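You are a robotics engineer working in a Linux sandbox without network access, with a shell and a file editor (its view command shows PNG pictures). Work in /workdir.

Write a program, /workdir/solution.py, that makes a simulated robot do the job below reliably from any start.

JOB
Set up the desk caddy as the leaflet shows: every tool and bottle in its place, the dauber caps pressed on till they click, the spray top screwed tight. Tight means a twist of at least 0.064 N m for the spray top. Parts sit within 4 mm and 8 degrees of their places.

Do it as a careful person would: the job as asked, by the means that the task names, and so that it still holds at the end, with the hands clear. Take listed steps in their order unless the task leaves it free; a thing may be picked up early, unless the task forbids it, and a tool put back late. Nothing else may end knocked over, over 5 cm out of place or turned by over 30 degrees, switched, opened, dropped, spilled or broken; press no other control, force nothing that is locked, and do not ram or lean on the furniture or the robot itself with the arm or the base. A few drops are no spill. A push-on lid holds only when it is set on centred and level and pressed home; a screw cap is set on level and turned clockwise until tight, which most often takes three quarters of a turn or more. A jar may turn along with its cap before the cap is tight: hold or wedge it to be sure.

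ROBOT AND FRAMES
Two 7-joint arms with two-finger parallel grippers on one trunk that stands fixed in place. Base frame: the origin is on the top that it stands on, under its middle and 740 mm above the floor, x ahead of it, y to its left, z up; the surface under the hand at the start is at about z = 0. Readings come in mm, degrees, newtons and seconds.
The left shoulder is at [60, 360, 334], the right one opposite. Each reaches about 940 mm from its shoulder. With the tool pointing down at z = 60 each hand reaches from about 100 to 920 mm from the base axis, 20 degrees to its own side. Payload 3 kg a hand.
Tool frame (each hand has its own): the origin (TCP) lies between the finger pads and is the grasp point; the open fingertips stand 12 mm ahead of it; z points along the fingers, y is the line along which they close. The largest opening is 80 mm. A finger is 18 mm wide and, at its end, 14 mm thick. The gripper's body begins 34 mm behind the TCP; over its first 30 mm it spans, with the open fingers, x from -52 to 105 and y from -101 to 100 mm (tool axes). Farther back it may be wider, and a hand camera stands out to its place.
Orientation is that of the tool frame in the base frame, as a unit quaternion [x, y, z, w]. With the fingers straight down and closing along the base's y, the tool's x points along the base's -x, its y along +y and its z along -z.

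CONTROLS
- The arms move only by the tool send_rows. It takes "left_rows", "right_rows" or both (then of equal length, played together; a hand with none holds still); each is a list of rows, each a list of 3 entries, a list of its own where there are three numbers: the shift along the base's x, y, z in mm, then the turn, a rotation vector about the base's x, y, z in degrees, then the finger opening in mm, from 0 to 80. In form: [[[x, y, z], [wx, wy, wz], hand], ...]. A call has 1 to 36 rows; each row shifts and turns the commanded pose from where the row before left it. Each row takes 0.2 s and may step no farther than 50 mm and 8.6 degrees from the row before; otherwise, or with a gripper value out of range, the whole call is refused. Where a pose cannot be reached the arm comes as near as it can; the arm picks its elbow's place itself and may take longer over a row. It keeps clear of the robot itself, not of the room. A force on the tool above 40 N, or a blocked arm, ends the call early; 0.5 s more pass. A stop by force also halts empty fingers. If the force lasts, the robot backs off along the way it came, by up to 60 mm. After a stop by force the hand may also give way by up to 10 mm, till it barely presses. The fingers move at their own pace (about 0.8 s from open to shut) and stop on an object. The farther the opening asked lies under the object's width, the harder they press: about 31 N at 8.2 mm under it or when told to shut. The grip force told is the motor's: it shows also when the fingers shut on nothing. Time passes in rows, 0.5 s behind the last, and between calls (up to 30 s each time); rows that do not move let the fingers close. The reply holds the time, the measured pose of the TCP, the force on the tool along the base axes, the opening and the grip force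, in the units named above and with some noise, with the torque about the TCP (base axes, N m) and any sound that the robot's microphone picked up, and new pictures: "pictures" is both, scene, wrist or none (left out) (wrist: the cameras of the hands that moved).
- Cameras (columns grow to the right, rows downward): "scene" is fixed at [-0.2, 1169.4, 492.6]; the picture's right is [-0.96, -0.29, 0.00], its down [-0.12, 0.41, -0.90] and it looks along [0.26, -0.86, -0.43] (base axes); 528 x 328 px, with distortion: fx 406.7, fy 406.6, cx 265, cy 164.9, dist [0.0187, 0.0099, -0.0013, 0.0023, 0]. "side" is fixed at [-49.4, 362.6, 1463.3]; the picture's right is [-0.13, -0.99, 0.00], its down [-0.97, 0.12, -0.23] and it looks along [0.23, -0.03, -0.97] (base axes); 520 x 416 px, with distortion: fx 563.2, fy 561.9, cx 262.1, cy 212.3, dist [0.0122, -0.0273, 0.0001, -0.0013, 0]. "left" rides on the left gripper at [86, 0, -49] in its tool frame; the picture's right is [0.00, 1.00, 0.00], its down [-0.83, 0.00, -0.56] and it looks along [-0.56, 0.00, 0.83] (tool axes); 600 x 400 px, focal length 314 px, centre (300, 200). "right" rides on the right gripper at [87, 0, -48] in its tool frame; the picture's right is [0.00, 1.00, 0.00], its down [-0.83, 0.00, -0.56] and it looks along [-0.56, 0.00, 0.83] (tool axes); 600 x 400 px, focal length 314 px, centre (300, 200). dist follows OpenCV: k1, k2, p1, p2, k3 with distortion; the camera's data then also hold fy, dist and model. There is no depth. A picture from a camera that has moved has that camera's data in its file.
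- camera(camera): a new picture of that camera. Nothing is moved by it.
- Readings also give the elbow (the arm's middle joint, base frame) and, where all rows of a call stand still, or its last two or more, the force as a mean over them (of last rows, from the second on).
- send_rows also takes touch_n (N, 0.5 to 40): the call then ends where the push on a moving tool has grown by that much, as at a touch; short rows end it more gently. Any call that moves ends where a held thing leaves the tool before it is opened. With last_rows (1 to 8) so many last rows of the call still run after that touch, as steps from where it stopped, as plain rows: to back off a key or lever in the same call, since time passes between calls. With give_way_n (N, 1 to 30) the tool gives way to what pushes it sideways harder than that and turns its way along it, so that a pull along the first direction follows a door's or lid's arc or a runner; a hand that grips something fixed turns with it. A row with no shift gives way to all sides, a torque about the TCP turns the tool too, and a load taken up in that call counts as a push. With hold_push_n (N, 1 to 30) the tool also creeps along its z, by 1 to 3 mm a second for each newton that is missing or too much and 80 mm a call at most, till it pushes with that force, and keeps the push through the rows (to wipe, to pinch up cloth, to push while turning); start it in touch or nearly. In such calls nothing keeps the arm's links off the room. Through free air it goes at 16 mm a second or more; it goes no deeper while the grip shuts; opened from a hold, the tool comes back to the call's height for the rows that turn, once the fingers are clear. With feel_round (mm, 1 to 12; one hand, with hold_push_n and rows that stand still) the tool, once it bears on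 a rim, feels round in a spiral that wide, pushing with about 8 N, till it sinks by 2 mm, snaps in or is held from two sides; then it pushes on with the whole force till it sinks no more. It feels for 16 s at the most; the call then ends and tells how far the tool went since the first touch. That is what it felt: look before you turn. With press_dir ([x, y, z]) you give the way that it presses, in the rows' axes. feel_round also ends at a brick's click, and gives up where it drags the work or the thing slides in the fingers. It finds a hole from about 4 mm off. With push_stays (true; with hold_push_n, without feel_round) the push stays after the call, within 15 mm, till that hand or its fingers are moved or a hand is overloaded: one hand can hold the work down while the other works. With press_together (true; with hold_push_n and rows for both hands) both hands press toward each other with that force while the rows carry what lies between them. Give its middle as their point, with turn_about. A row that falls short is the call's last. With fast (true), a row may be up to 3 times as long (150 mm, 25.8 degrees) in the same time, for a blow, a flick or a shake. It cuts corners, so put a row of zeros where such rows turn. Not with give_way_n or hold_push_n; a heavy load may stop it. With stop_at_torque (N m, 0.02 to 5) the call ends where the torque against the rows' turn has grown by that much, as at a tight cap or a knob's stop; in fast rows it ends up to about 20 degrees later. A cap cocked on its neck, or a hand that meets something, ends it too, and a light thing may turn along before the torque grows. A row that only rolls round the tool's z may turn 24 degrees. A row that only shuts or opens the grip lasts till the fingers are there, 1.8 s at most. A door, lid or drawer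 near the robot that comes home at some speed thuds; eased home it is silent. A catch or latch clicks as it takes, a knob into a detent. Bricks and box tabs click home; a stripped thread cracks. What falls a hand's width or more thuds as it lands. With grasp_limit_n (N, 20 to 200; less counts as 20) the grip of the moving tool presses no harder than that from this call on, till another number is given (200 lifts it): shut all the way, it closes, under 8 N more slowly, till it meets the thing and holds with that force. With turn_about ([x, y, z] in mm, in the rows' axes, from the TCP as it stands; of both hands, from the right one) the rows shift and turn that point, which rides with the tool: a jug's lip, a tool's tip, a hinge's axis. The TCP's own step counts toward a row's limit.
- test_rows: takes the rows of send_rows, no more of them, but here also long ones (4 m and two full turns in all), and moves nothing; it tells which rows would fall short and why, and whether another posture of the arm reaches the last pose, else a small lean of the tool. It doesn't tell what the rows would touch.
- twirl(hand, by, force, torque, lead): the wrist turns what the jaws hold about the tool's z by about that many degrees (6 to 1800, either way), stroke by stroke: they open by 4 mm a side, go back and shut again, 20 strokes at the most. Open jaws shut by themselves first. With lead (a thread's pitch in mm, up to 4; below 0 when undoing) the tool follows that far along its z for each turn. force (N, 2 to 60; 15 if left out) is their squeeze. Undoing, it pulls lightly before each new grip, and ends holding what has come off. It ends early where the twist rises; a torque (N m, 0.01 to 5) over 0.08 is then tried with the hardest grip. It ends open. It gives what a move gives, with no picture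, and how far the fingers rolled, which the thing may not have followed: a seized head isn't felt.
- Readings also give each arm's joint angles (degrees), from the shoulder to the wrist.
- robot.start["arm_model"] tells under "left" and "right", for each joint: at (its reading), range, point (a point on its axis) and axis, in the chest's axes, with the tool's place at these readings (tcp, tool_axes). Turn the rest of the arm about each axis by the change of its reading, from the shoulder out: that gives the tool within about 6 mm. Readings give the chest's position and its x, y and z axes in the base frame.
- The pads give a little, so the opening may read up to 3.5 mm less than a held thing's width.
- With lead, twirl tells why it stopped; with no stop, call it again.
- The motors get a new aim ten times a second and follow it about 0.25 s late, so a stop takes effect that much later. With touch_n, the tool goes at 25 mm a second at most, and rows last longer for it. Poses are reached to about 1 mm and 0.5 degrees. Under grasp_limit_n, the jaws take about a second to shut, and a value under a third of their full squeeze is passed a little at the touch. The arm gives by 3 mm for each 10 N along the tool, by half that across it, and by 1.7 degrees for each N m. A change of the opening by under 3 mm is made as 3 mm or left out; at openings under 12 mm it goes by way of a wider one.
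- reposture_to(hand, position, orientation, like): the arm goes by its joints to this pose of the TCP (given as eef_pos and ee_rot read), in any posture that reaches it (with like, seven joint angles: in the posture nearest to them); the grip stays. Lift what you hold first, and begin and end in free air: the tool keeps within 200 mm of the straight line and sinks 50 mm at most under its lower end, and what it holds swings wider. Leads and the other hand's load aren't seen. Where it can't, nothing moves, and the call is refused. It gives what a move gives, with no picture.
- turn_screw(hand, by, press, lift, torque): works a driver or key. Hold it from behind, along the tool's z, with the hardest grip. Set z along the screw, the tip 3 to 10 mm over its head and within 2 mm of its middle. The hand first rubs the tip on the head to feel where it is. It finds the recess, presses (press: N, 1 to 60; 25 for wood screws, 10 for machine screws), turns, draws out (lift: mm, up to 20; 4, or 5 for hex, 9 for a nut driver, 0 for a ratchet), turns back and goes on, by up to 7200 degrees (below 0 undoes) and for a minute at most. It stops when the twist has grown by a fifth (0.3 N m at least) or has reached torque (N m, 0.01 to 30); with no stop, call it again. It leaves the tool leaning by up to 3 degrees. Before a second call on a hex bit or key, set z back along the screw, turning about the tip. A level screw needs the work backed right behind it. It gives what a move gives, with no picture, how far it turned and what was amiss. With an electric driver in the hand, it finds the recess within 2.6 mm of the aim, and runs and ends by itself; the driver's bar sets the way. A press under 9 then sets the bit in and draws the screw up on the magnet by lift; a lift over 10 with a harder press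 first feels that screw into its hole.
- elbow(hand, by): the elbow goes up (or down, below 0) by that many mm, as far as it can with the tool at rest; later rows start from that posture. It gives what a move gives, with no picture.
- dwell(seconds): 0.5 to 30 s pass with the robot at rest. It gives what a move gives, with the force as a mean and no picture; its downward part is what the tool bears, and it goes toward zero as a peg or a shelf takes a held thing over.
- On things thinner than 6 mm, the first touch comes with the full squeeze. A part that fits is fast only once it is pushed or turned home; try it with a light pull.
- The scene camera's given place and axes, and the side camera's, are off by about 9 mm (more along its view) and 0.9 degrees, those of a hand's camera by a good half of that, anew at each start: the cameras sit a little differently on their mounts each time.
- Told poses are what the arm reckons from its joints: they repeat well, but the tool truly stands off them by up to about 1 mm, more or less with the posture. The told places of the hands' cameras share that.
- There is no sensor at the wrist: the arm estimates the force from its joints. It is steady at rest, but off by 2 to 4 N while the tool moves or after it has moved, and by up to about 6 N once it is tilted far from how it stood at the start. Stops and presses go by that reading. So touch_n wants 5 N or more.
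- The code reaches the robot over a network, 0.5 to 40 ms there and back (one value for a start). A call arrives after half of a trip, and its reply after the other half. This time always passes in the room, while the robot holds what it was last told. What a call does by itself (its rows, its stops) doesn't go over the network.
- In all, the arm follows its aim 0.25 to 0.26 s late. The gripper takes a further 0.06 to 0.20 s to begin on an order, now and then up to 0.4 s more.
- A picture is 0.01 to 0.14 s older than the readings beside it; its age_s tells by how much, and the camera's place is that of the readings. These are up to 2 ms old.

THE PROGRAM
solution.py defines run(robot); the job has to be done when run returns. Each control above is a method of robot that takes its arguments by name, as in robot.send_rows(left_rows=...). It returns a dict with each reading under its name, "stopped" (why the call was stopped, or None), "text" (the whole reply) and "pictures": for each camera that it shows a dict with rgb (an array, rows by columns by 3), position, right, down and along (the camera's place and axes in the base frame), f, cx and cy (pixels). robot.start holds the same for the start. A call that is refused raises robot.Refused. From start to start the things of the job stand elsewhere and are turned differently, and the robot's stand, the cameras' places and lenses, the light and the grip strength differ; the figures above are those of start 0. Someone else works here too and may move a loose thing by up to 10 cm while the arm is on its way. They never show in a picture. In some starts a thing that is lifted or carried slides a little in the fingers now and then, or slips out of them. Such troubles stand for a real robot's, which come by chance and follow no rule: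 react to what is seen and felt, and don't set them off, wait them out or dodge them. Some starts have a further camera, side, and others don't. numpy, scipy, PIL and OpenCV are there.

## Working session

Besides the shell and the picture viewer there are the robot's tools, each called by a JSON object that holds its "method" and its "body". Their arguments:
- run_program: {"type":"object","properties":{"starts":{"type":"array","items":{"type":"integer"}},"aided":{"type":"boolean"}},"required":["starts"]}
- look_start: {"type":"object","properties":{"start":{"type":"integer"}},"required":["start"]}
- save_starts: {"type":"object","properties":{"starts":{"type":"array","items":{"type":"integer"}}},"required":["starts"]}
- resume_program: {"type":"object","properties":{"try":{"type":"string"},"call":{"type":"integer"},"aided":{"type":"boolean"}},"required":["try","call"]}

Start 0 reads:
clock: 0.0
left_eef_pos: [393.9, 544.2, 283.1]
left_ee_rot: [-0.001, 1.0, 0.0, 0.001]
left_contact_force: [0.0, 0.0, 0.0]
left_wrist_torque: [0.0, 0.0, 0.0]
left_width: 80.0
left_finger_force: 0.0
left_joint angles: [-30.9, -25.9, 2.1, 152.7, 1.1, 53.1, -29.7]
left_elbow: [7.1, 324.9, 653.9]
right_eef_pos: [522.2, 37.3, 290.9]
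right_ee_rot: [0.0, 1.0, 0.0, 0.0]
right_contact_force: [0.0, 0.0, 0.0]
right_wrist_torque: [0.0, 0.0, 0.0]
right_width: 80.0
right_finger_force: 0.0
right_joint angles: [36.6, 12.6, 4.4, 108.3, -1.2, 59.1, 41.5]
right_elbow: [175.9, -266.0, 624.1]
chest position: [-0.0, -0.1, 334.1]
chest axes: [[1.0, 0.0004, 0.0], [-0.0004, 1.0, 0.0], [0.0, 0.0, 1.0]]
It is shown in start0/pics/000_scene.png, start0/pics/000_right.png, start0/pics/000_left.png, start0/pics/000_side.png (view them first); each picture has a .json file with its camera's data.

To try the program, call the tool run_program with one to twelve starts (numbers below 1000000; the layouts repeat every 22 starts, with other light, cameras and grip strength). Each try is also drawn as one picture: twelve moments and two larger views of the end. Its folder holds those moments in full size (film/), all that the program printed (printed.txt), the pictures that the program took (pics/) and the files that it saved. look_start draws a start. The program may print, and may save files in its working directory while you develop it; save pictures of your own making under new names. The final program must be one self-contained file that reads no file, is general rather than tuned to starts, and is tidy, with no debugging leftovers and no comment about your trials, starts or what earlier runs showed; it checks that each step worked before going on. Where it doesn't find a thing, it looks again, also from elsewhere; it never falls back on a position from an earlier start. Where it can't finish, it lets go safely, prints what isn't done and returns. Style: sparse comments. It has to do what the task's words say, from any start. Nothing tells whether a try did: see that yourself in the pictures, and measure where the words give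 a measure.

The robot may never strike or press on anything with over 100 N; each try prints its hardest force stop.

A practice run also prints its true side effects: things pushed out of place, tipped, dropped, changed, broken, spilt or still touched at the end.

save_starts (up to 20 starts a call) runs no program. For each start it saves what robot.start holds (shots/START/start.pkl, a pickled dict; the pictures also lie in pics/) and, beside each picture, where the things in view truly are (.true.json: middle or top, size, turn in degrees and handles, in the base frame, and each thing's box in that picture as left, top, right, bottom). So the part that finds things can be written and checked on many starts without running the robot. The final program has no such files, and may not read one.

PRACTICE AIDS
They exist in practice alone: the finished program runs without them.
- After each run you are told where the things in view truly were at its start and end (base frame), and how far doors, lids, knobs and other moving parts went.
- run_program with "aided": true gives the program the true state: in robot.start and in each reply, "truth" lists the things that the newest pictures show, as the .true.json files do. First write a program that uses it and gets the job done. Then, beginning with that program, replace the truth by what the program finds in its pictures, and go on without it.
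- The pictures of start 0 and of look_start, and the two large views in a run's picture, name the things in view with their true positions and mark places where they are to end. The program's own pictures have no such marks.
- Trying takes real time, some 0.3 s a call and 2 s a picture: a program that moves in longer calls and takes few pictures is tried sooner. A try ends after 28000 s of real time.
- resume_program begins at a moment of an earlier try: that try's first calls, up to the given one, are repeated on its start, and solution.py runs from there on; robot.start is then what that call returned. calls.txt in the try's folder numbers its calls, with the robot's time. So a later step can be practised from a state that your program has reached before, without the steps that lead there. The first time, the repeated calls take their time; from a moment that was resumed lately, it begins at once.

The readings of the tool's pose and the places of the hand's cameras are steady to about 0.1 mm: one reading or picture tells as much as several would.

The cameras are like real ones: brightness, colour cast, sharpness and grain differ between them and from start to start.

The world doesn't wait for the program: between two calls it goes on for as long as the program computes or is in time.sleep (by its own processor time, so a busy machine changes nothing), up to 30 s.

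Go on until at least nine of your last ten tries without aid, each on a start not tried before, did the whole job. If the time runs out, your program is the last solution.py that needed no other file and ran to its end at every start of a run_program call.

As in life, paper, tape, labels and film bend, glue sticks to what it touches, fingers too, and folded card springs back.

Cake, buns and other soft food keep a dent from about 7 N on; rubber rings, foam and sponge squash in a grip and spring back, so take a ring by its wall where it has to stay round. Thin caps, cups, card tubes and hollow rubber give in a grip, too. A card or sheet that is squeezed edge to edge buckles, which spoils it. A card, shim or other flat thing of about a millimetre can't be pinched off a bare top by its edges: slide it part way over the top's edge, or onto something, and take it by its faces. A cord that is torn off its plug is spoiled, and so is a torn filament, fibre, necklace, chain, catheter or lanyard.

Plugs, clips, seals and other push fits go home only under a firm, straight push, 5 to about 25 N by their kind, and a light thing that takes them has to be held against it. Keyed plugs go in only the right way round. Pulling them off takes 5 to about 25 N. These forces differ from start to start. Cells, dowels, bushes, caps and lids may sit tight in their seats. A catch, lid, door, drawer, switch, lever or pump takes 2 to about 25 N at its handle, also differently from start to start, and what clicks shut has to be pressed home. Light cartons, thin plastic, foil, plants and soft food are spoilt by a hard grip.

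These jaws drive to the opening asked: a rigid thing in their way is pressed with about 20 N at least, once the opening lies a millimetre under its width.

```bash
cd /workdir; ls -laR . | head -50; for f in start0/pics/*.json; do echo $f; cat $f; echo; done; nproc; python3 -V; python3 -c "import cv2, numpy, scipy; print(cv2.__version__, numpy.__version__, scipy.__version__)"
```

```text
.:
total 16
drwxr-xr-x  4 agent agent 4096 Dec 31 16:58 .
drwxr-xr-x 22 root  root  4096 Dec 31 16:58 ..
drwxr-xr-x  2 agent agent 4096 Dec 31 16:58 pics
drwxr-xr-x  3 agent agent 4096 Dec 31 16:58 start0

./pics:
total 8
drwxr-xr-x 2 agent agent 4096 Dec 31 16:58 .
drwxr-xr-x 4 agent agent 4096 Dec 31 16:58 ..

./start0:
total 12
drwxr-xr-x 3 agent agent 4096 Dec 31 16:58 .
drwxr-xr-x 4 agent agent 4096 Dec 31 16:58 ..
drwxr-xr-x 2 agent agent 4096 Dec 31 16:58 pics

./start0/pics:
total 1132
drwxr-xr-x 2 agent agent   4096 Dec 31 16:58 .
drwxr-xr-x 3 agent agent   4096 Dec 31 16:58 ..
-rw-r--r-- 1 agent agent    189 Jan  1  1970 000_left.json
-rw-r--r-- 1 agent agent 296875 Jan  1  1970 000_left.png
-rw-r--r-- 1 agent agent    192 Jan  1  1970 000_right.json
-rw-r--r-- 1 agent agent 263091 Jan  1  1970 000_right.png
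-rw-r--r-- 1 agent agent    272 Jan  1  1970 000_scene.json
-rw-r--r-- 1 agent agent 264066 Jan  1  1970 000_scene.png
-rw-r--r-- 1 agent agent    275 Jan  1  1970 000_side.json
-rw-r--r-- 1 agent agent 300923 Jan  1  1970 000_side.png
start0/pics/000_left.json
{"position": [308.5, 543.7, 331.5], "right": [-0.0023, 1.0, 0.0], "down": [0.8263, 0.0018, 0.5632], "along": [0.5631, 0.0013, -0.8263], "f": 314.5, "cx": 300.0, "cy": 200.0, "age_s": 0.071}
start0/pics/000_right.json
{"position": [436.1, 37.7, 339.7], "right": [-0.0013, 1.0, -0.0007], "down": [0.8266, 0.0014, 0.5628], "along": [0.5628, 0.0001, -0.8266], "f": 314.5, "cx": 300.0, "cy": 200.0, "age_s": 0.086}
start0/pics/000_scene.json
{"position": [-0.2, 1169.4, 492.6], "right": [-0.957, -0.2901, 0.0], "down": [-0.125, 0.4124, -0.9024], "along": [0.2618, -0.8636, -0.4309], "f": 406.7, "cx": 265.0, "cy": 164.9, "fy": 406.6, "dist": [0.0187, 0.0099, -0.0013, 0.0023, 0], "model": "radial", "age_s": 0.071}
start0/pics/000_side.json
{"position": [-49.4, 362.6, 1463.3], "right": [-0.1256, -0.9921, 0.0], "down": [-0.9659, 0.1223, -0.228], "along": [0.2262, -0.0286, -0.9737], "f": 563.2, "cx": 262.1, "cy": 212.3, "fy": 561.9, "dist": [0.0122, -0.0273, 0.0001, -0.0013, 0], "model": "radial", "age_s": 0.075}
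2
Python 3.13.15
4.12.0 2.3.5 1.16.1
```

View /workdir/start0/pics/000_scene.png

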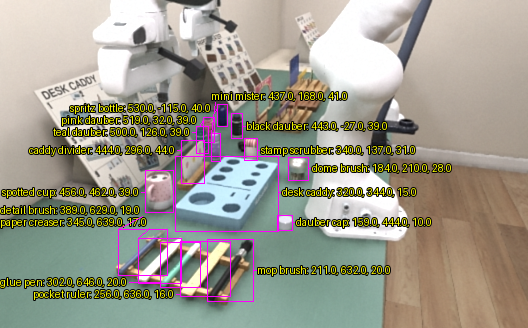

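View /workdir/start0/pics/000_right.png

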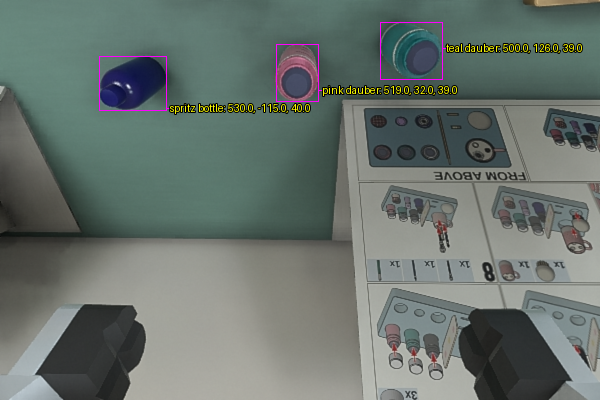

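View /workdir/start0/pics/000_left.png

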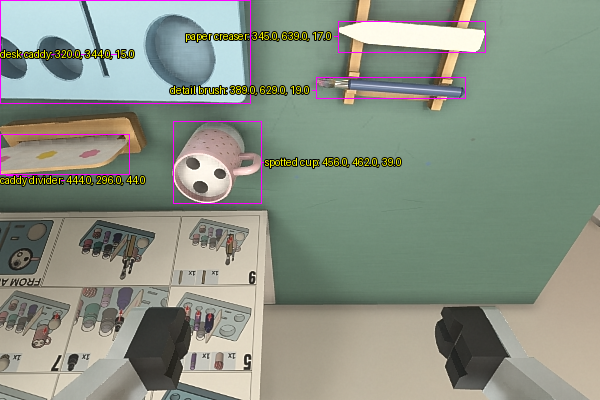

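View /workdir/start0/pics/000_side.png

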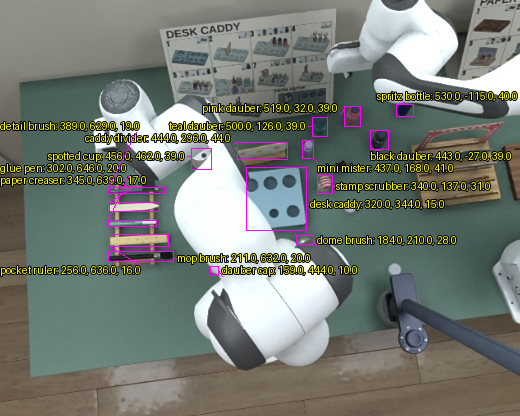

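{"method": "save_starts", "body": {"starts": [0,1,2,3,4,5,6,7,8,9,10,11,12,13,14,15,16,17,18,19]}}

```text
shots/0: start.pkl, pics/000_scene.true.json, pics/000_right.true.json, pics/000_left.true.json, pics/000_side.true.json
shots/1: start.pkl, pics/000_scene.true.json, pics/000_right.true.json, pics/000_left.true.json, pics/000_side.true.json
shots/2: start.pkl, pics/000_scene.true.json, pics/000_right.true.json, pics/000_left.true.json, pics/000_side.true.json
shots/3: start.pkl, pics/000_scene.true.json, pics/000_right.true.json, pics/000_left.true.json, pics/000_side.true.json
shots/4: start.pkl, pics/000_scene.true.json, pics/000_right.true.json, pics/000_left.true.json, pics/000_side.true.json
shots/5: start.pkl, pics/000_scene.true.json, pics/000_right.true.json, pics/000_left.true.json, pics/000_side.true.json
shots/6: start.pkl, pics/000_scene.true.json, pics/000_right.true.json, pics/000_left.true.json, pics/000_side.true.json
shots/7: start.pkl, pics/000_scene.true.json, pics/000_right.true.json, pics/000_left.true.json, pics/000_side.true.json
shots/8: start.pkl, pics/000_scene.true.json, pics/000_right.true.json, pics/000_left.true.json, pics/000_side.true.json
shots/9: start.pkl, pics/000_scene.true.json, pics/000_right.true.json, pics/000_left.true.json, pics/000_side.true.json
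shots/10: start.pkl, pics/000_scene.true.json, pics/000_right.true.json, pics/000_left.true.json, pics/000_side.true.json
shots/11: start.pkl, pics/000_scene.true.json, pics/000_right.true.json, pics/000_left.true.json, pics/000_side.true.json
shots/12: start.pkl, pics/000_scene.true.json, pics/000_right.true.json, pics/000_left.true.json, pics/000_side.true.json
shots/13: start.pkl, pics/000_scene.true.json, pics/000_right.true.json, pics/000_left.true.json, pics/000_side.true.json
shots/14: start.pkl, pics/000_scene.true.json, pics/000_right.true.json, pics/000_left.true.json, pics/000_side.true.json
shots/15: start.pkl, pics/000_scene.true.json, pics/000_right.true.json, pics/000_left.true.json, pics/000_side.true.json
shots/16: start.pkl, pics/000_scene.true.json, pics/000_right.true.json, pics/000_left.true.json, pics/000_side.true.json
shots/17: start.pkl, pics/000_scene.true.json, pics/000_right.true.json, pics/000_left.true.json, pics/000_side.true.json
shots/18: start.pkl, pics/000_scene.true.json, pics/000_right.true.json, pics/000_left.true.json, pics/000_side.true.json
shots/19: start.pkl, pics/000_scene.true.json, pics/000_right.true.json, pics/000_left.true.json, pics/000_side.true.json
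```

{"method": "look_start", "body": {"start": 1}}

```text
clock: 0.0
left_eef_pos: [446.8, 479.9, 345.5]
left_ee_rot: [-0.001, 1.0, 0.0, 0.0]
left_contact_force: [0.0, 0.0, 0.0]
left_wrist_torque: [0.0, 0.0, 0.0]
left_width: 80.0
left_finger_force: 0.1
left_joint angles: [-17.3, -25.6, 0.1, 142.8, 0.0, 62.8, -17.2]
left_elbow: [1.0, 341.0, 655.1]
right_eef_pos: [657.2, 20.9, 289.8]
right_ee_rot: [0.0, 1.0, 0.001, 0.0]
right_contact_force: [0.0, 0.0, 0.0]
right_wrist_torque: [0.0, 0.0, 0.0]
right_width: 80.0
right_finger_force: 0.1
right_joint angles: [28.0, 31.0, 5.9, 81.0, -3.2, 68.1, 34.3]
right_elbow: [262.1, -242.9, 562.8]
chest position: [-0.0, -0.1, 333.9]
chest axes: [[1.0, 0.0004, 0.0], [-0.0004, 1.0, 0.0], [0.0, 0.0, 1.0]]
pictures: runs/002_start1/pics/000_scene.png, runs/002_start1/pics/000_right.png, runs/002_start1/pics/000_left.png, runs/002_start1/pics/000_side.png
```

```bash
cd /workdir; ls -R shots/0 runs; for f in shots/0/pics/*.true.json; do echo $f; cat $f; echo; done; python3 -c "
import pickle
d=pickle.load(open('shots/0/start.pkl','rb'))
for k,v in d.items():
    if k=='pictures':
        for c,p in v.items(): print(c,{a:(b if a!='rgb' else b.shape) for a,b in p.items()})
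    else: print(k,v)
"
```

```text
runs:
002_start1

runs/002_start1:
pics

runs/002_start1/pics:
000_left.json
000_left.png
000_right.json
000_right.png
000_scene.json
000_scene.png
000_side.json
000_side.png

shots/0:
pics
start.pkl

shots/0/pics:
000_left.json
000_left.png
000_left.true.json
000_right.json
000_right.png
000_right.true.json
000_scene.json
000_scene.png
000_scene.true.json
000_side.json
000_side.png
000_side.true.json
shots/0/pics/000_left.true.json
{"time_s": 0.0, "things": [{"name": "desk caddy", "centre": [320.0, 344.0, 15.0], "size": [292.0, 156.0, 30.0], "yaw": -91.0, "tilt": 0, "foot_top_z": [0.0, 30.0], "box": [0, 0, 250, 103]}, {"name": "spotted cup", "centre": [456.0, 462.0, 39.0], "size": [83.0, 57.0, 78.0], "yaw": -85.0, "tilt": 0, "foot_top_z": [0.0, 78.0], "box": [173, 121, 261, 203]}, {"name": "dome brush", "centre": [184.0, 210.0, 28.0], "size": [52.0, 52.0, 57.0], "yaw": -17.0, "tilt": 0, "foot_top_z": [0.0, 57.0]}, {"name": "caddy divider", "centre": [444.0, 296.0, 44.0], "size": [144.0, 3.0, 80.0], "yaw": -86.0, "tilt": 0, "foot_top_z": [4.0, 84.0], "box": [0, 134, 129, 174]}, {"name": "pocket ruler", "centre": [256.0, 636.0, 16.0], "size": [22.0, 3.0, 150.0], "yaw": 176.0, "tilt": 90, "foot_top_z": [14.0, 17.0]}, {"name": "paper creaser", "centre": [345.0, 639.0, 17.0], "size": [18.0, 5.0, 130.0], "yaw": 176.0, "tilt": 90, "foot_top_z": [14.0, 19.0], "box": [338, 21, 485, 52]}, {"name": "black dauber", "centre": [443.0, -27.0, 39.0], "size": [34.0, 34.0, 78.0], "yaw": 28.0, "tilt": 0, "foot_top_z": [0.0, 78.0]}, {"name": "teal dauber", "centre": [500.0, 126.0, 39.0], "size": [34.0, 34.0, 78.0], "yaw": -143.0, "tilt": 0, "foot_top_z": [0.0, 78.0]}, {"name": "pink dauber", "centre": [519.0, 32.0, 39.0], "size": [34.0, 34.0, 78.0], "yaw":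 -134.0, "tilt": 0, "foot_top_z": [0.0, 78.0]}, {"name": "spritz bottle", "centre": [530.0, -115.0, 40.0], "size": [34.0, 34.0, 79.0], "yaw": -2.0, "tilt": 0, "foot_top_z": [0.0, 79.0]}, {"name": "mini mister", "centre": [437.0, 168.0, 41.0], "size": [22.0, 22.0, 82.0], "yaw": -65.0, "tilt": 0, "foot_top_z": [0.0, 82.0]}, {"name": "stamp scrubber", "centre": [340.0, 137.0, 31.0], "size": [33.0, 33.0, 62.0], "yaw": 5.0, "tilt": 0, "foot_top_z": [0.0, 62.0]}, {"name": "mop brush", "centre": [211.0, 632.0, 20.0], "size": [23.0, 23.0, 164.0], "yaw": 176.0, "tilt": 90, "foot_top_z": [7.0, 34.0]}, {"name": "glue pen", "centre": [302.0, 646.0, 20.0], "size": [11.0, 11.0, 122.0], "yaw": 176.0, "tilt": 90, "foot_top_z": [13.0, 26.0]}, {"name": "detail brush", "centre": [389.0, 629.0, 19.0], "size": [10.0, 10.0, 145.0], "yaw": 176.0, "tilt": 90, "foot_top_z": [13.0, 25.0], "box": [316, 77, 465, 98]}, {"name": "dauber cap", "centre": [159.0, 444.0, 10.0], "size": [32.0, 32.0, 19.0], "yaw": 11.0, "tilt": 0, "foot_top_z": [0.0, 19.0]}]}
shots/0/pics/000_right.true.json
{"time_s": 0.0, "things": [{"name": "desk caddy", "centre": [320.0, 344.0, 15.0], "size": [292.0, 156.0, 30.0], "yaw": -91.0, "tilt": 0, "foot_top_z": [0.0, 30.0]}, {"name": "spotted cup", "centre": [456.0, 462.0, 39.0], "size": [83.0, 57.0, 78.0], "yaw": -85.0, "tilt": 0, "foot_top_z": [0.0, 78.0]}, {"name": "dome brush", "centre": [184.0, 210.0, 28.0], "size": [52.0, 52.0, 57.0], "yaw": -17.0, "tilt": 0, "foot_top_z": [0.0, 57.0]}, {"name": "caddy divider", "centre": [444.0, 296.0, 44.0], "size": [144.0, 3.0, 80.0], "yaw": -86.0, "tilt": 0, "foot_top_z": [4.0, 84.0]}, {"name": "pocket ruler", "centre": [256.0, 636.0, 16.0], "size": [22.0, 3.0, 150.0], "yaw": 176.0, "tilt": 90, "foot_top_z": [14.0, 17.0]}, {"name": "paper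 creaser", "centre": [345.0, 639.0, 17.0], "size": [18.0, 5.0, 130.0], "yaw": 176.0, "tilt": 90, "foot_top_z": [14.0, 19.0]}, {"name": "black dauber", "centre": [443.0, -27.0, 39.0], "size": [34.0, 34.0, 78.0], "yaw": 28.0, "tilt": 0, "foot_top_z": [0.0, 78.0]}, {"name": "teal dauber", "centre": [500.0, 126.0, 39.0], "size": [34.0, 34.0, 78.0], "yaw": -143.0, "tilt": 0, "foot_top_z": [0.0, 78.0], "box": [380, 22, 442, 79]}, {"name": "pink dauber", "centre": [519.0, 32.0, 39.0], "size": [34.0, 34.0, 78.0], "yaw": -134.0, "tilt": 0, "foot_top_z": [0.0, 78.0], "box": [276, 44, 318, 101]}, {"name": "spritz bottle", "centre": [530.0, -115.0, 40.0], "size": [34.0, 34.0, 79.0], "yaw": -2.0, "tilt": 0, "foot_top_z": [0.0, 79.0], "box": [99, 56, 166, 110]}, {"name": "mini mister", "centre": [437.0, 168.0, 41.0], "size": [22.0, 22.0, 82.0], "yaw": -65.0, "tilt": 0, "foot_top_z": [0.0, 82.0]}, {"name": "stamp scrubber", "centre": [340.0, 137.0, 31.0], "size": [33.0, 33.0, 62.0], "yaw": 5.0, "tilt": 0, "foot_top_z": [0.0, 62.0]}, {"name": "mop brush", "centre": [211.0, 632.0, 20.0], "size": [23.0, 23.0, 164.0], "yaw": 176.0, "tilt": 90, "foot_top_z": [7.0, 34.0]}, {"name": "glue pen", "centre": [302.0, 646.0, 20.0], "size": [11.0, 11.0, 122.0], "yaw": 176.0, "tilt": 90, "foot_top_z": [13.0, 26.0]}, {"name": "detail brush", "centre": [389.0, 629.0, 19.0], "size": [10.0, 10.0, 145.0], "yaw": 176.0, "tilt": 90, "foot_top_z": [13.0, 25.0]}, {"name": "dauber cap", "centre": [159.0, 444.0, 10.0], "size": [32.0, 32.0, 19.0], "yaw": 11.0, "tilt": 0, "foot_top_z": [0.0, 19.0]}]}
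shots/0/pics/000_scene.true.json
{"time_s": 0.0, "things": [{"name": "desk caddy", "centre": [320.0, 344.0, 15.0], "size": [292.0, 156.0, 30.0], "yaw": -91.0, "tilt": 0, "foot_top_z": [0.0, 30.0], "box": [175, 156, 278, 231]}, {"name": "spotted cup", "centre": [456.0, 462.0, 39.0], "size": [83.0, 57.0, 78.0], "yaw": -85.0, "tilt": 0, "foot_top_z": [0.0, 78.0], "box": [145, 170, 173, 212]}, {"name": "dome brush", "centre": [184.0, 210.0, 28.0], "size": [52.0, 52.0, 57.0], "yaw": -17.0, "tilt": 0, "foot_top_z": [0.0, 57.0], "box": [288, 157, 308, 180]}, {"name": "caddy divider", "centre": [444.0, 296.0, 44.0], "size": [144.0, 3.0, 80.0], "yaw": -86.0, "tilt": 0, "foot_top_z": [4.0, 84.0], "box": [181, 140, 204, 183]}, {"name": "pocket ruler", "centre": [256.0, 636.0, 16.0], "size": [22.0, 3.0, 150.0], "yaw": 176.0, "tilt": 90, "foot_top_z": [14.0, 17.0], "box": [180, 241, 230, 296]}, {"name": "paper creaser", "centre": [345.0, 639.0, 17.0], "size": [18.0, 5.0, 130.0], "yaw": 176.0, "tilt": 90, "foot_top_z": [14.0, 19.0], "box": [138, 238, 181, 283]}, {"name": "black dauber", "centre": [443.0, -27.0, 39.0], "size": [34.0, 34.0, 78.0], "yaw": 28.0, "tilt": 0, "foot_top_z": [0.0, 78.0], "box": [231, 113, 242, 138]}, {"name": "teal dauber", "centre": [500.0, 126.0, 39.0], "size": [34.0, 34.0, 78.0], "yaw": -143.0, "tilt": 0, "foot_top_z": [0.0, 78.0], "box": [196, 126, 208, 153]}, {"name": "pink dauber", "centre": [519.0, 32.0, 39.0], "size": [34.0, 34.0, 78.0], "yaw": -134.0, "tilt": 0, "foot_top_z": [0.0, 78.0], "box": [203, 117, 214, 142]}, {"name": "spritz bottle", "centre": [530.0, -115.0, 40.0], "size": [34.0, 34.0, 79.0], "yaw": -2.0, "tilt": 0, "foot_top_z": [0.0, 79.0], "box": [217, 104, 227, 126]}, {"name": "mini mister", "centre": [437.0, 168.0, 41.0], "size": [22.0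, 22.0, 82.0], "yaw": -65.0, "tilt": 0, "foot_top_z": [0.0, 82.0], "box": [211, 133, 220, 161]}, {"name": "stamp scrubber", "centre": [340.0, 137.0, 31.0], "size": [33.0, 33.0, 62.0], "yaw": 5.0, "tilt": 0, "foot_top_z": [0.0, 62.0], "box": [244, 138, 257, 160]}, {"name": "mop brush", "centre": [211.0, 632.0, 20.0], "size": [23.0, 23.0, 164.0], "yaw": 176.0, "tilt": 90, "foot_top_z": [7.0, 34.0], "box": [207, 239, 253, 301]}, {"name": "glue pen", "centre": [302.0, 646.0, 20.0], "size": [11.0, 11.0, 122.0], "yaw": 176.0, "tilt": 90, "foot_top_z": [13.0, 26.0], "box": [160, 242, 200, 287]}, {"name": "detail brush", "centre": [389.0, 629.0, 19.0], "size": [10.0, 10.0, 145.0], "yaw": 176.0, "tilt": 90, "foot_top_z": [13.0, 25.0], "box": [118, 229, 167, 275]}, {"name": "dauber cap", "centre": [159.0, 444.0, 10.0], "size": [32.0, 32.0, 19.0], "yaw": 11.0, "tilt": 0, "foot_top_z": [0.0, 19.0], "box": [277, 215, 292, 230]}]}
shots/0/pics/000_side.true.json
{"time_s": 0.0, "things": [{"name": "desk caddy", "centre": [320.0, 344.0, 15.0], "size": [292.0, 156.0, 30.0], "yaw": -91.0, "tilt": 0, "foot_top_z": [0.0, 30.0], "box": [246, 167, 306, 230]}, {"name": "spotted cup", "centre": [456.0, 462.0, 39.0], "size": [83.0, 57.0, 78.0], "yaw": -85.0, "tilt": 0, "foot_top_z": [0.0, 78.0], "box": [191, 148, 211, 169]}, {"name": "dome brush", "centre": [184.0, 210.0, 28.0], "size": [52.0, 52.0, 57.0], "yaw": -17.0, "tilt": 0, "foot_top_z": [0.0, 57.0], "box": [296, 235, 313, 244]}, {"name": "caddy divider", "centre": [444.0, 296.0, 44.0], "size": [144.0, 3.0, 80.0], "yaw": -86.0, "tilt": 0, "foot_top_z": [4.0, 84.0], "box": [237, 142, 287, 159]}, {"name": "pocket ruler", "centre": [256.0, 636.0, 16.0], "size": [22.0, 3.0, 150.0], "yaw": 176.0, "tilt": 90, "foot_top_z": [14.0, 17.0], "box":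 [109, 234, 168, 246]}, {"name": "paper creaser", "centre": [345.0, 639.0, 17.0], "size": [18.0, 5.0, 130.0], "yaw": 176.0, "tilt": 90, "foot_top_z": [14.0, 19.0], "box": [109, 202, 159, 211]}, {"name": "black dauber", "centre": [443.0, -27.0, 39.0], "size": [34.0, 34.0, 78.0], "yaw": 28.0, "tilt": 0, "foot_top_z": [0.0, 78.0], "box": [370, 130, 388, 149]}, {"name": "teal dauber", "centre": [500.0, 126.0, 39.0], "size": [34.0, 34.0, 78.0], "yaw": -143.0, "tilt": 0, "foot_top_z": [0.0, 78.0], "box": [312, 117, 327, 136]}, {"name": "pink dauber", "centre": [519.0, 32.0, 39.0], "size": [34.0, 34.0, 78.0], "yaw": -134.0, "tilt": 0, "foot_top_z": [0.0, 78.0], "box": [344, 106, 360, 126]}, {"name": "spritz bottle", "centre": [530.0, -115.0, 40.0], "size": [34.0, 34.0, 79.0], "yaw": -2.0, "tilt": 0, "foot_top_z": [0.0, 79.0], "box": [396, 104, 413, 116]}, {"name": "mini mister", "centre": [437.0, 168.0, 41.0], "size": [22.0, 22.0, 82.0], "yaw": -65.0, "tilt": 0, "foot_top_z": [0.0, 82.0], "box": [302, 140, 313, 158]}, {"name": "stamp scrubber", "centre": [340.0, 137.0, 31.0], "size": [33.0, 33.0, 62.0], "yaw": 5.0, "tilt": 0, "foot_top_z": [0.0, 62.0], "box": [317, 175, 332, 193]}, {"name": "mop brush", "centre": [211.0, 632.0, 20.0], "size": [23.0, 23.0, 164.0], "yaw": 176.0, "tilt": 90, "foot_top_z": [7.0, 34.0], "box": [108, 251, 173, 261]}, {"name": "glue pen", "centre": [302.0, 646.0, 20.0], "size": [11.0, 11.0, 122.0], "yaw": 176.0, "tilt": 90, "foot_top_z": [13.0, 26.0], "box": [108, 220, 156, 226]}, {"name": "detail brush", "centre": [389.0, 629.0, 19.0], "size": [10.0, 10.0, 145.0], "yaw": 176.0, "tilt": 90, "foot_top_z": [13.0, 25.0], "box": [108, 187, 164, 193]}, {"name": "dauber cap", "centre": [159.0, 444.0, 10.0], "size": [32.0, 32.0, 19.0], "yaw": 11.0, "tilt": 0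, "foot_top_z": [0.0, 19.0], "box": [210, 266, 218, 275]}]}
stopped None
text clock: 0.0
left_eef_pos: [393.9, 544.2, 283.1]
left_ee_rot: [-0.001, 1.0, 0.0, 0.001]
left_contact_force: [0.0, 0.0, 0.0]
left_wrist_torque: [0.0, 0.0, 0.0]
left_width: 80.0
left_finger_force: 0.0
left_joint angles: [-30.9, -25.9, 2.1, 152.7, 1.1, 53.1, -29.7]
left_elbow: [7.1, 324.9, 653.9]
right_eef_pos: [522.2, 37.3, 290.9]
right_ee_rot: [0.0, 1.0, 0.0, 0.0]
right_contact_force: [0.0, 0.0, 0.0]
right_wrist_torque: [0.0, 0.0, 0.0]
right_width: 80.0
right_finger_force: 0.0
right_joint angles: [36.6, 12.6, 4.4, 108.3, -1.2, 59.1, 41.5]
right_elbow: [175.9, -266.0, 624.1]
chest position: [-0.0, -0.1, 334.1]
chest axes: [[1.0, 0.0004, 0.0], [-0.0004, 1.0, 0.0], [0.0, 0.0, 1.0]]
clock 0.0
left_eef_pos [393.9, 544.2, 283.1]
left_ee_rot [-0.001, 1.0, 0.0, 0.001]
left_contact_force [0.0, 0.0, 0.0]
left_wrist_torque [0.0, 0.0, 0.0]
left_width 80.0
left_finger_force 0.0
left_joint angles [-30.9, -25.9, 2.1, 152.7, 1.1, 53.1, -29.7]
left_elbow [7.1, 324.9, 653.9]
right_eef_pos [522.2, 37.3, 290.9]
right_ee_rot [0.0, 1.0, 0.0, 0.0]
right_contact_force [0.0, 0.0, 0.0]
right_wrist_torque [0.0, 0.0, 0.0]
right_width 80.0
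right_finger_force 0.0
right_joint angles [36.6, 12.6, 4.4, 108.3, -1.2, 59.1, 41.5]
right_elbow [175.9, -266.0, 624.1]
chest position [-0.0, -0.1, 334.1]
chest axes [[1.0, 0.0004, 0.0], [-0.0004, 1.0, 0.0], [0.0, 0.0, 1.0]]
scene {'position': array([-2.0000e-01,  1.1694e+03,  4.9260e+02]), 'right': array([-0.957 , -0.2901,  0.    ]), 'down': array([-0.125 ,  0.4124, -0.9024]), 'along': array([ 0.2618, -0.8636, -0.4309]), 'f': 406.7, 'cx': 265.0, 'cy': 164.9, 'fy': 406.6, 'dist': array([ 0.0187,  0.0099, -0.0013,  0.0023,  0.    ]), 'model': 'radial', 'age_s': 0.071, 'rgb': (328, 528, 3)}
right {'position': array([436.1,  37.7, 339.7]), 'right': array([-1.3e-03,  1.0e+00, -7.0e-04]), 'down': array([0.8266, 0.0014, 0.5628]), 'along': array([ 5.628e-01,  1.000e-04, -8.266e-01]), 'f': 314.5, 'cx': 300.0, 'cy': 200.0, 'age_s': 0.086, 'rgb': (400, 600, 3)}
left {'position': array([308.5, 543.7, 331.5]), 'right': array([-0.0023,  1.    ,  0.    ]), 'down': array([0.8263, 0.0018, 0.5632]), 'along': array([ 0.5631,  0.0013, -0.8263]), 'f': 314.5, 'cx': 300.0, 'cy': 200.0, 'age_s': 0.071, 'rgb': (400, 600, 3)}
side {'position': array([ -49.4,  362.6, 1463.3]), 'right': array([-0.1256, -0.9921,  0.    ]), 'down': array([-0.9659,  0.1223, -0.228 ]), 'along': array([ 0.2262, -0.0286, -0.9737]), 'f': 563.2, 'cx': 262.1, 'cy': 212.3, 'fy': 561.9, 'dist': array([ 0.0122, -0.0273,  0.0001, -0.0013,  0.    ]), 'model': 'radial', 'age_s': 0.075, 'rgb': (416, 520, 3)}
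arm_model {'left': {'at': [-30.92, -25.85, 2.06, 152.71, 1.13, 53.07, -29.69], 'range': [[-164.0, 164.0], [-99.0, 99.0], [-164.0, 164.0], [6.0, 174.0], [-164.0, 164.0], [-33.0, 179.0], [-209.0, 119.0]], 'point': [[60.0, 360.0, 0.0], [60.0, 360.0, 0.0], [-58.2, 289.2, 284.4], [7.0, 324.8, 320.4], [317.5, 500.3, 156.0], [317.5, 500.3, 156.0], [394.0, 544.0, 49.1]], 'axis': [[0.0, 0.0, -1.0], [-0.5138, 0.8579, 0.0], [0.3741, 0.224, -0.8999], [-0.4857, 0.874, 0.0157], [-0.6947, -0.3969, 0.5999], [-0.4961, 0.8683, -0.0001], [-0.001, -0.0005, 1.0]], 'slides': [False, False, False, False, False, False, False], 'tcp': [394.1, 544.1, -50.9], 'tool_axes': [[-1.0, -0.0009, -0.001], [-0.0009, 1.0, 0.0005], [0.001, 0.0005, -1.0]]}, 'right': {'at': [36.59, 12.65, 4.37, 108.31, -1.17, 59.07, 41.46], 'range': [[-164.0, 164.0], [-99.0, 99.0], [-164.0, 164.0], [6.0, 174.0], [-164.0, 164.0], [-33.0, 179.0], [-209.0, 119.0]], 'point': [[60.0, -360.0, 0.0], [60.0, -360.0, 0.0], [115.6, -318.7, 308.4], [176.2, -265.8, 290.4], [456.1, -21.0, 163.8], [456.1, -21.0, 163.8], [522.1, 37.2, 56.8]], 'axis': [[0.0, 0.0, 1.0], [-0.5961, 0.8029, 0.0], [0.1758, 0.1305, 0.9757], [-0.6541, 0.7562, 0.0167], [0.6432, 0.5677, -0.5139], [-0.6621, 0.7494, -0.0007], [0.0006, -0.0005, -1.0]], 'slides': [False, False, False, False, False, False, False], 'tcp': [522.1, 37.2, -43.2], 'tool_axes': [[-1.0, 0.0, -0.0006], [0.0, 1.0, -0.0005], [0.0006, -0.0005, -1.0]]}}
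```

{"method": "save_starts", "body": {"starts": [20,21,22,23,24,25,26,27,28,29,30,31,32,33,34,35,36,37,38,39]}}

```text
shots/20: start.pkl, pics/000_scene.true.json, pics/000_right.true.json, pics/000_left.true.json, pics/000_side.true.json
shots/21: start.pkl, pics/000_scene.true.json, pics/000_right.true.json, pics/000_left.true.json, pics/000_side.true.json
shots/22: start.pkl, pics/000_scene.true.json, pics/000_right.true.json, pics/000_left.true.json, pics/000_side.true.json
shots/23: start.pkl, pics/000_scene.true.json, pics/000_right.true.json, pics/000_left.true.json, pics/000_side.true.json
shots/24: start.pkl, pics/000_scene.true.json, pics/000_right.true.json, pics/000_left.true.json, pics/000_side.true.json
shots/25: start.pkl, pics/000_scene.true.json, pics/000_right.true.json, pics/000_left.true.json, pics/000_side.true.json
shots/26: start.pkl, pics/000_scene.true.json, pics/000_right.true.json, pics/000_left.true.json, pics/000_side.true.json
shots/27: start.pkl, pics/000_scene.true.json, pics/000_right.true.json, pics/000_left.true.json, pics/000_side.true.json
shots/28: start.pkl, pics/000_scene.true.json, pics/000_right.true.json, pics/000_left.true.json, pics/000_side.true.json
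shots/29: start.pkl, pics/000_scene.true.json, pics/000_right.true.json, pics/000_left.true.json, pics/000_side.true.json
shots/30: start.pkl, pics/000_scene.true.json, pics/000_right.true.json, pics/000_left.true.json, pics/000_side.true.json
shots/31: start.pkl, pics/000_scene.true.json, pics/000_right.true.json, pics/000_left.true.json, pics/000_side.true.json
shots/32: start.pkl, pics/000_scene.true.json, pics/000_right.true.json, pics/000_left.true.json, pics/000_side.true.json
shots/33: start.pkl, pics/000_scene.true.json, pics/000_right.true.json, pics/000_left.true.json, pics/000_side.true.json
shots/34: start.pkl, pics/000_scene.true.json, pics/000_right.true.json, pics/000_left.true.json, pics/000_side.true.json
shots/35: start.pkl, pics/000_scene.true.json, pics/000_right.true.json, pics/000_left.true.json, pics/000_side.true.json
shots/36: start.pkl, pics/000_scene.true.json, pics/000_right.true.json, pics/000_left.true.json, pics/000_side.true.json
shots/37: start.pkl, pics/000_scene.true.json, pics/000_right.true.json, pics/000_left.true.json, pics/000_side.true.json
shots/38: start.pkl, pics/000_scene.true.json, pics/000_right.true.json, pics/000_left.true.json, pics/000_side.true.json
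shots/39: start.pkl, pics/000_scene.true.json, pics/000_right.true.json, pics/000_left.true.json, pics/000_side.true.json
```

```bash
cd /workdir; mkdir -p dev view; cat > dev/mosaic.py <<'E'
import sys,cv2,numpy as np
def mosaic(files,out,cols,scale=1,labels=None):
    ims=[cv2.imread(f) if isinstance(f,str) else f for f in files]
    ims=[i if i is not None else np.zeros((10,10,3),np.uint8) for i in ims]
    if scale!=1: ims=[cv2.resize(i,None,fx=scale,fy=scale,interpolation=cv2.INTER_CUBIC if scale>1 else cv2.INTER_AREA) for i in ims]
    h=max(i.shape[0] for i in ims);w=max(i.shape[1] for i in ims)
    rows=(len(ims)+cols-1)//cols
    M=np.zeros((rows*h,cols*w,3),np.uint8)
    for k,i in enumerate(ims):
        r,c=divmod(k,cols);M[r*h:r*h+i.shape[0],c*w:c*w+i.shape[1]]=i
        if labels: cv2.putText(M,str(labels[k]),(c*w+4,r*h+16),0,0.55,(0,0,255),2)
    cv2.imwrite(out,M)
if __name__=='__main__':
    mosaic(sys.argv[4:],sys.argv[1],int(sys.argv[2]),float(sys.argv[3]),[f.split('/')[-1][:-4] for f in sys.argv[4:]])
E
python3 -c "
import sys; sys.path.insert(0,'dev')
from mosaic import mosaic
mosaic([f'shots/{i}/pics/000_side.png' for i in range(12)],'view/side_a.png',4,1,list(range(12)))
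mosaic([f'shots/{i}/pics/000_scene.png' for i in range(12)],'view/scene_a.png',4,1,list(range(12)))
"
```

```text
(no output)
```

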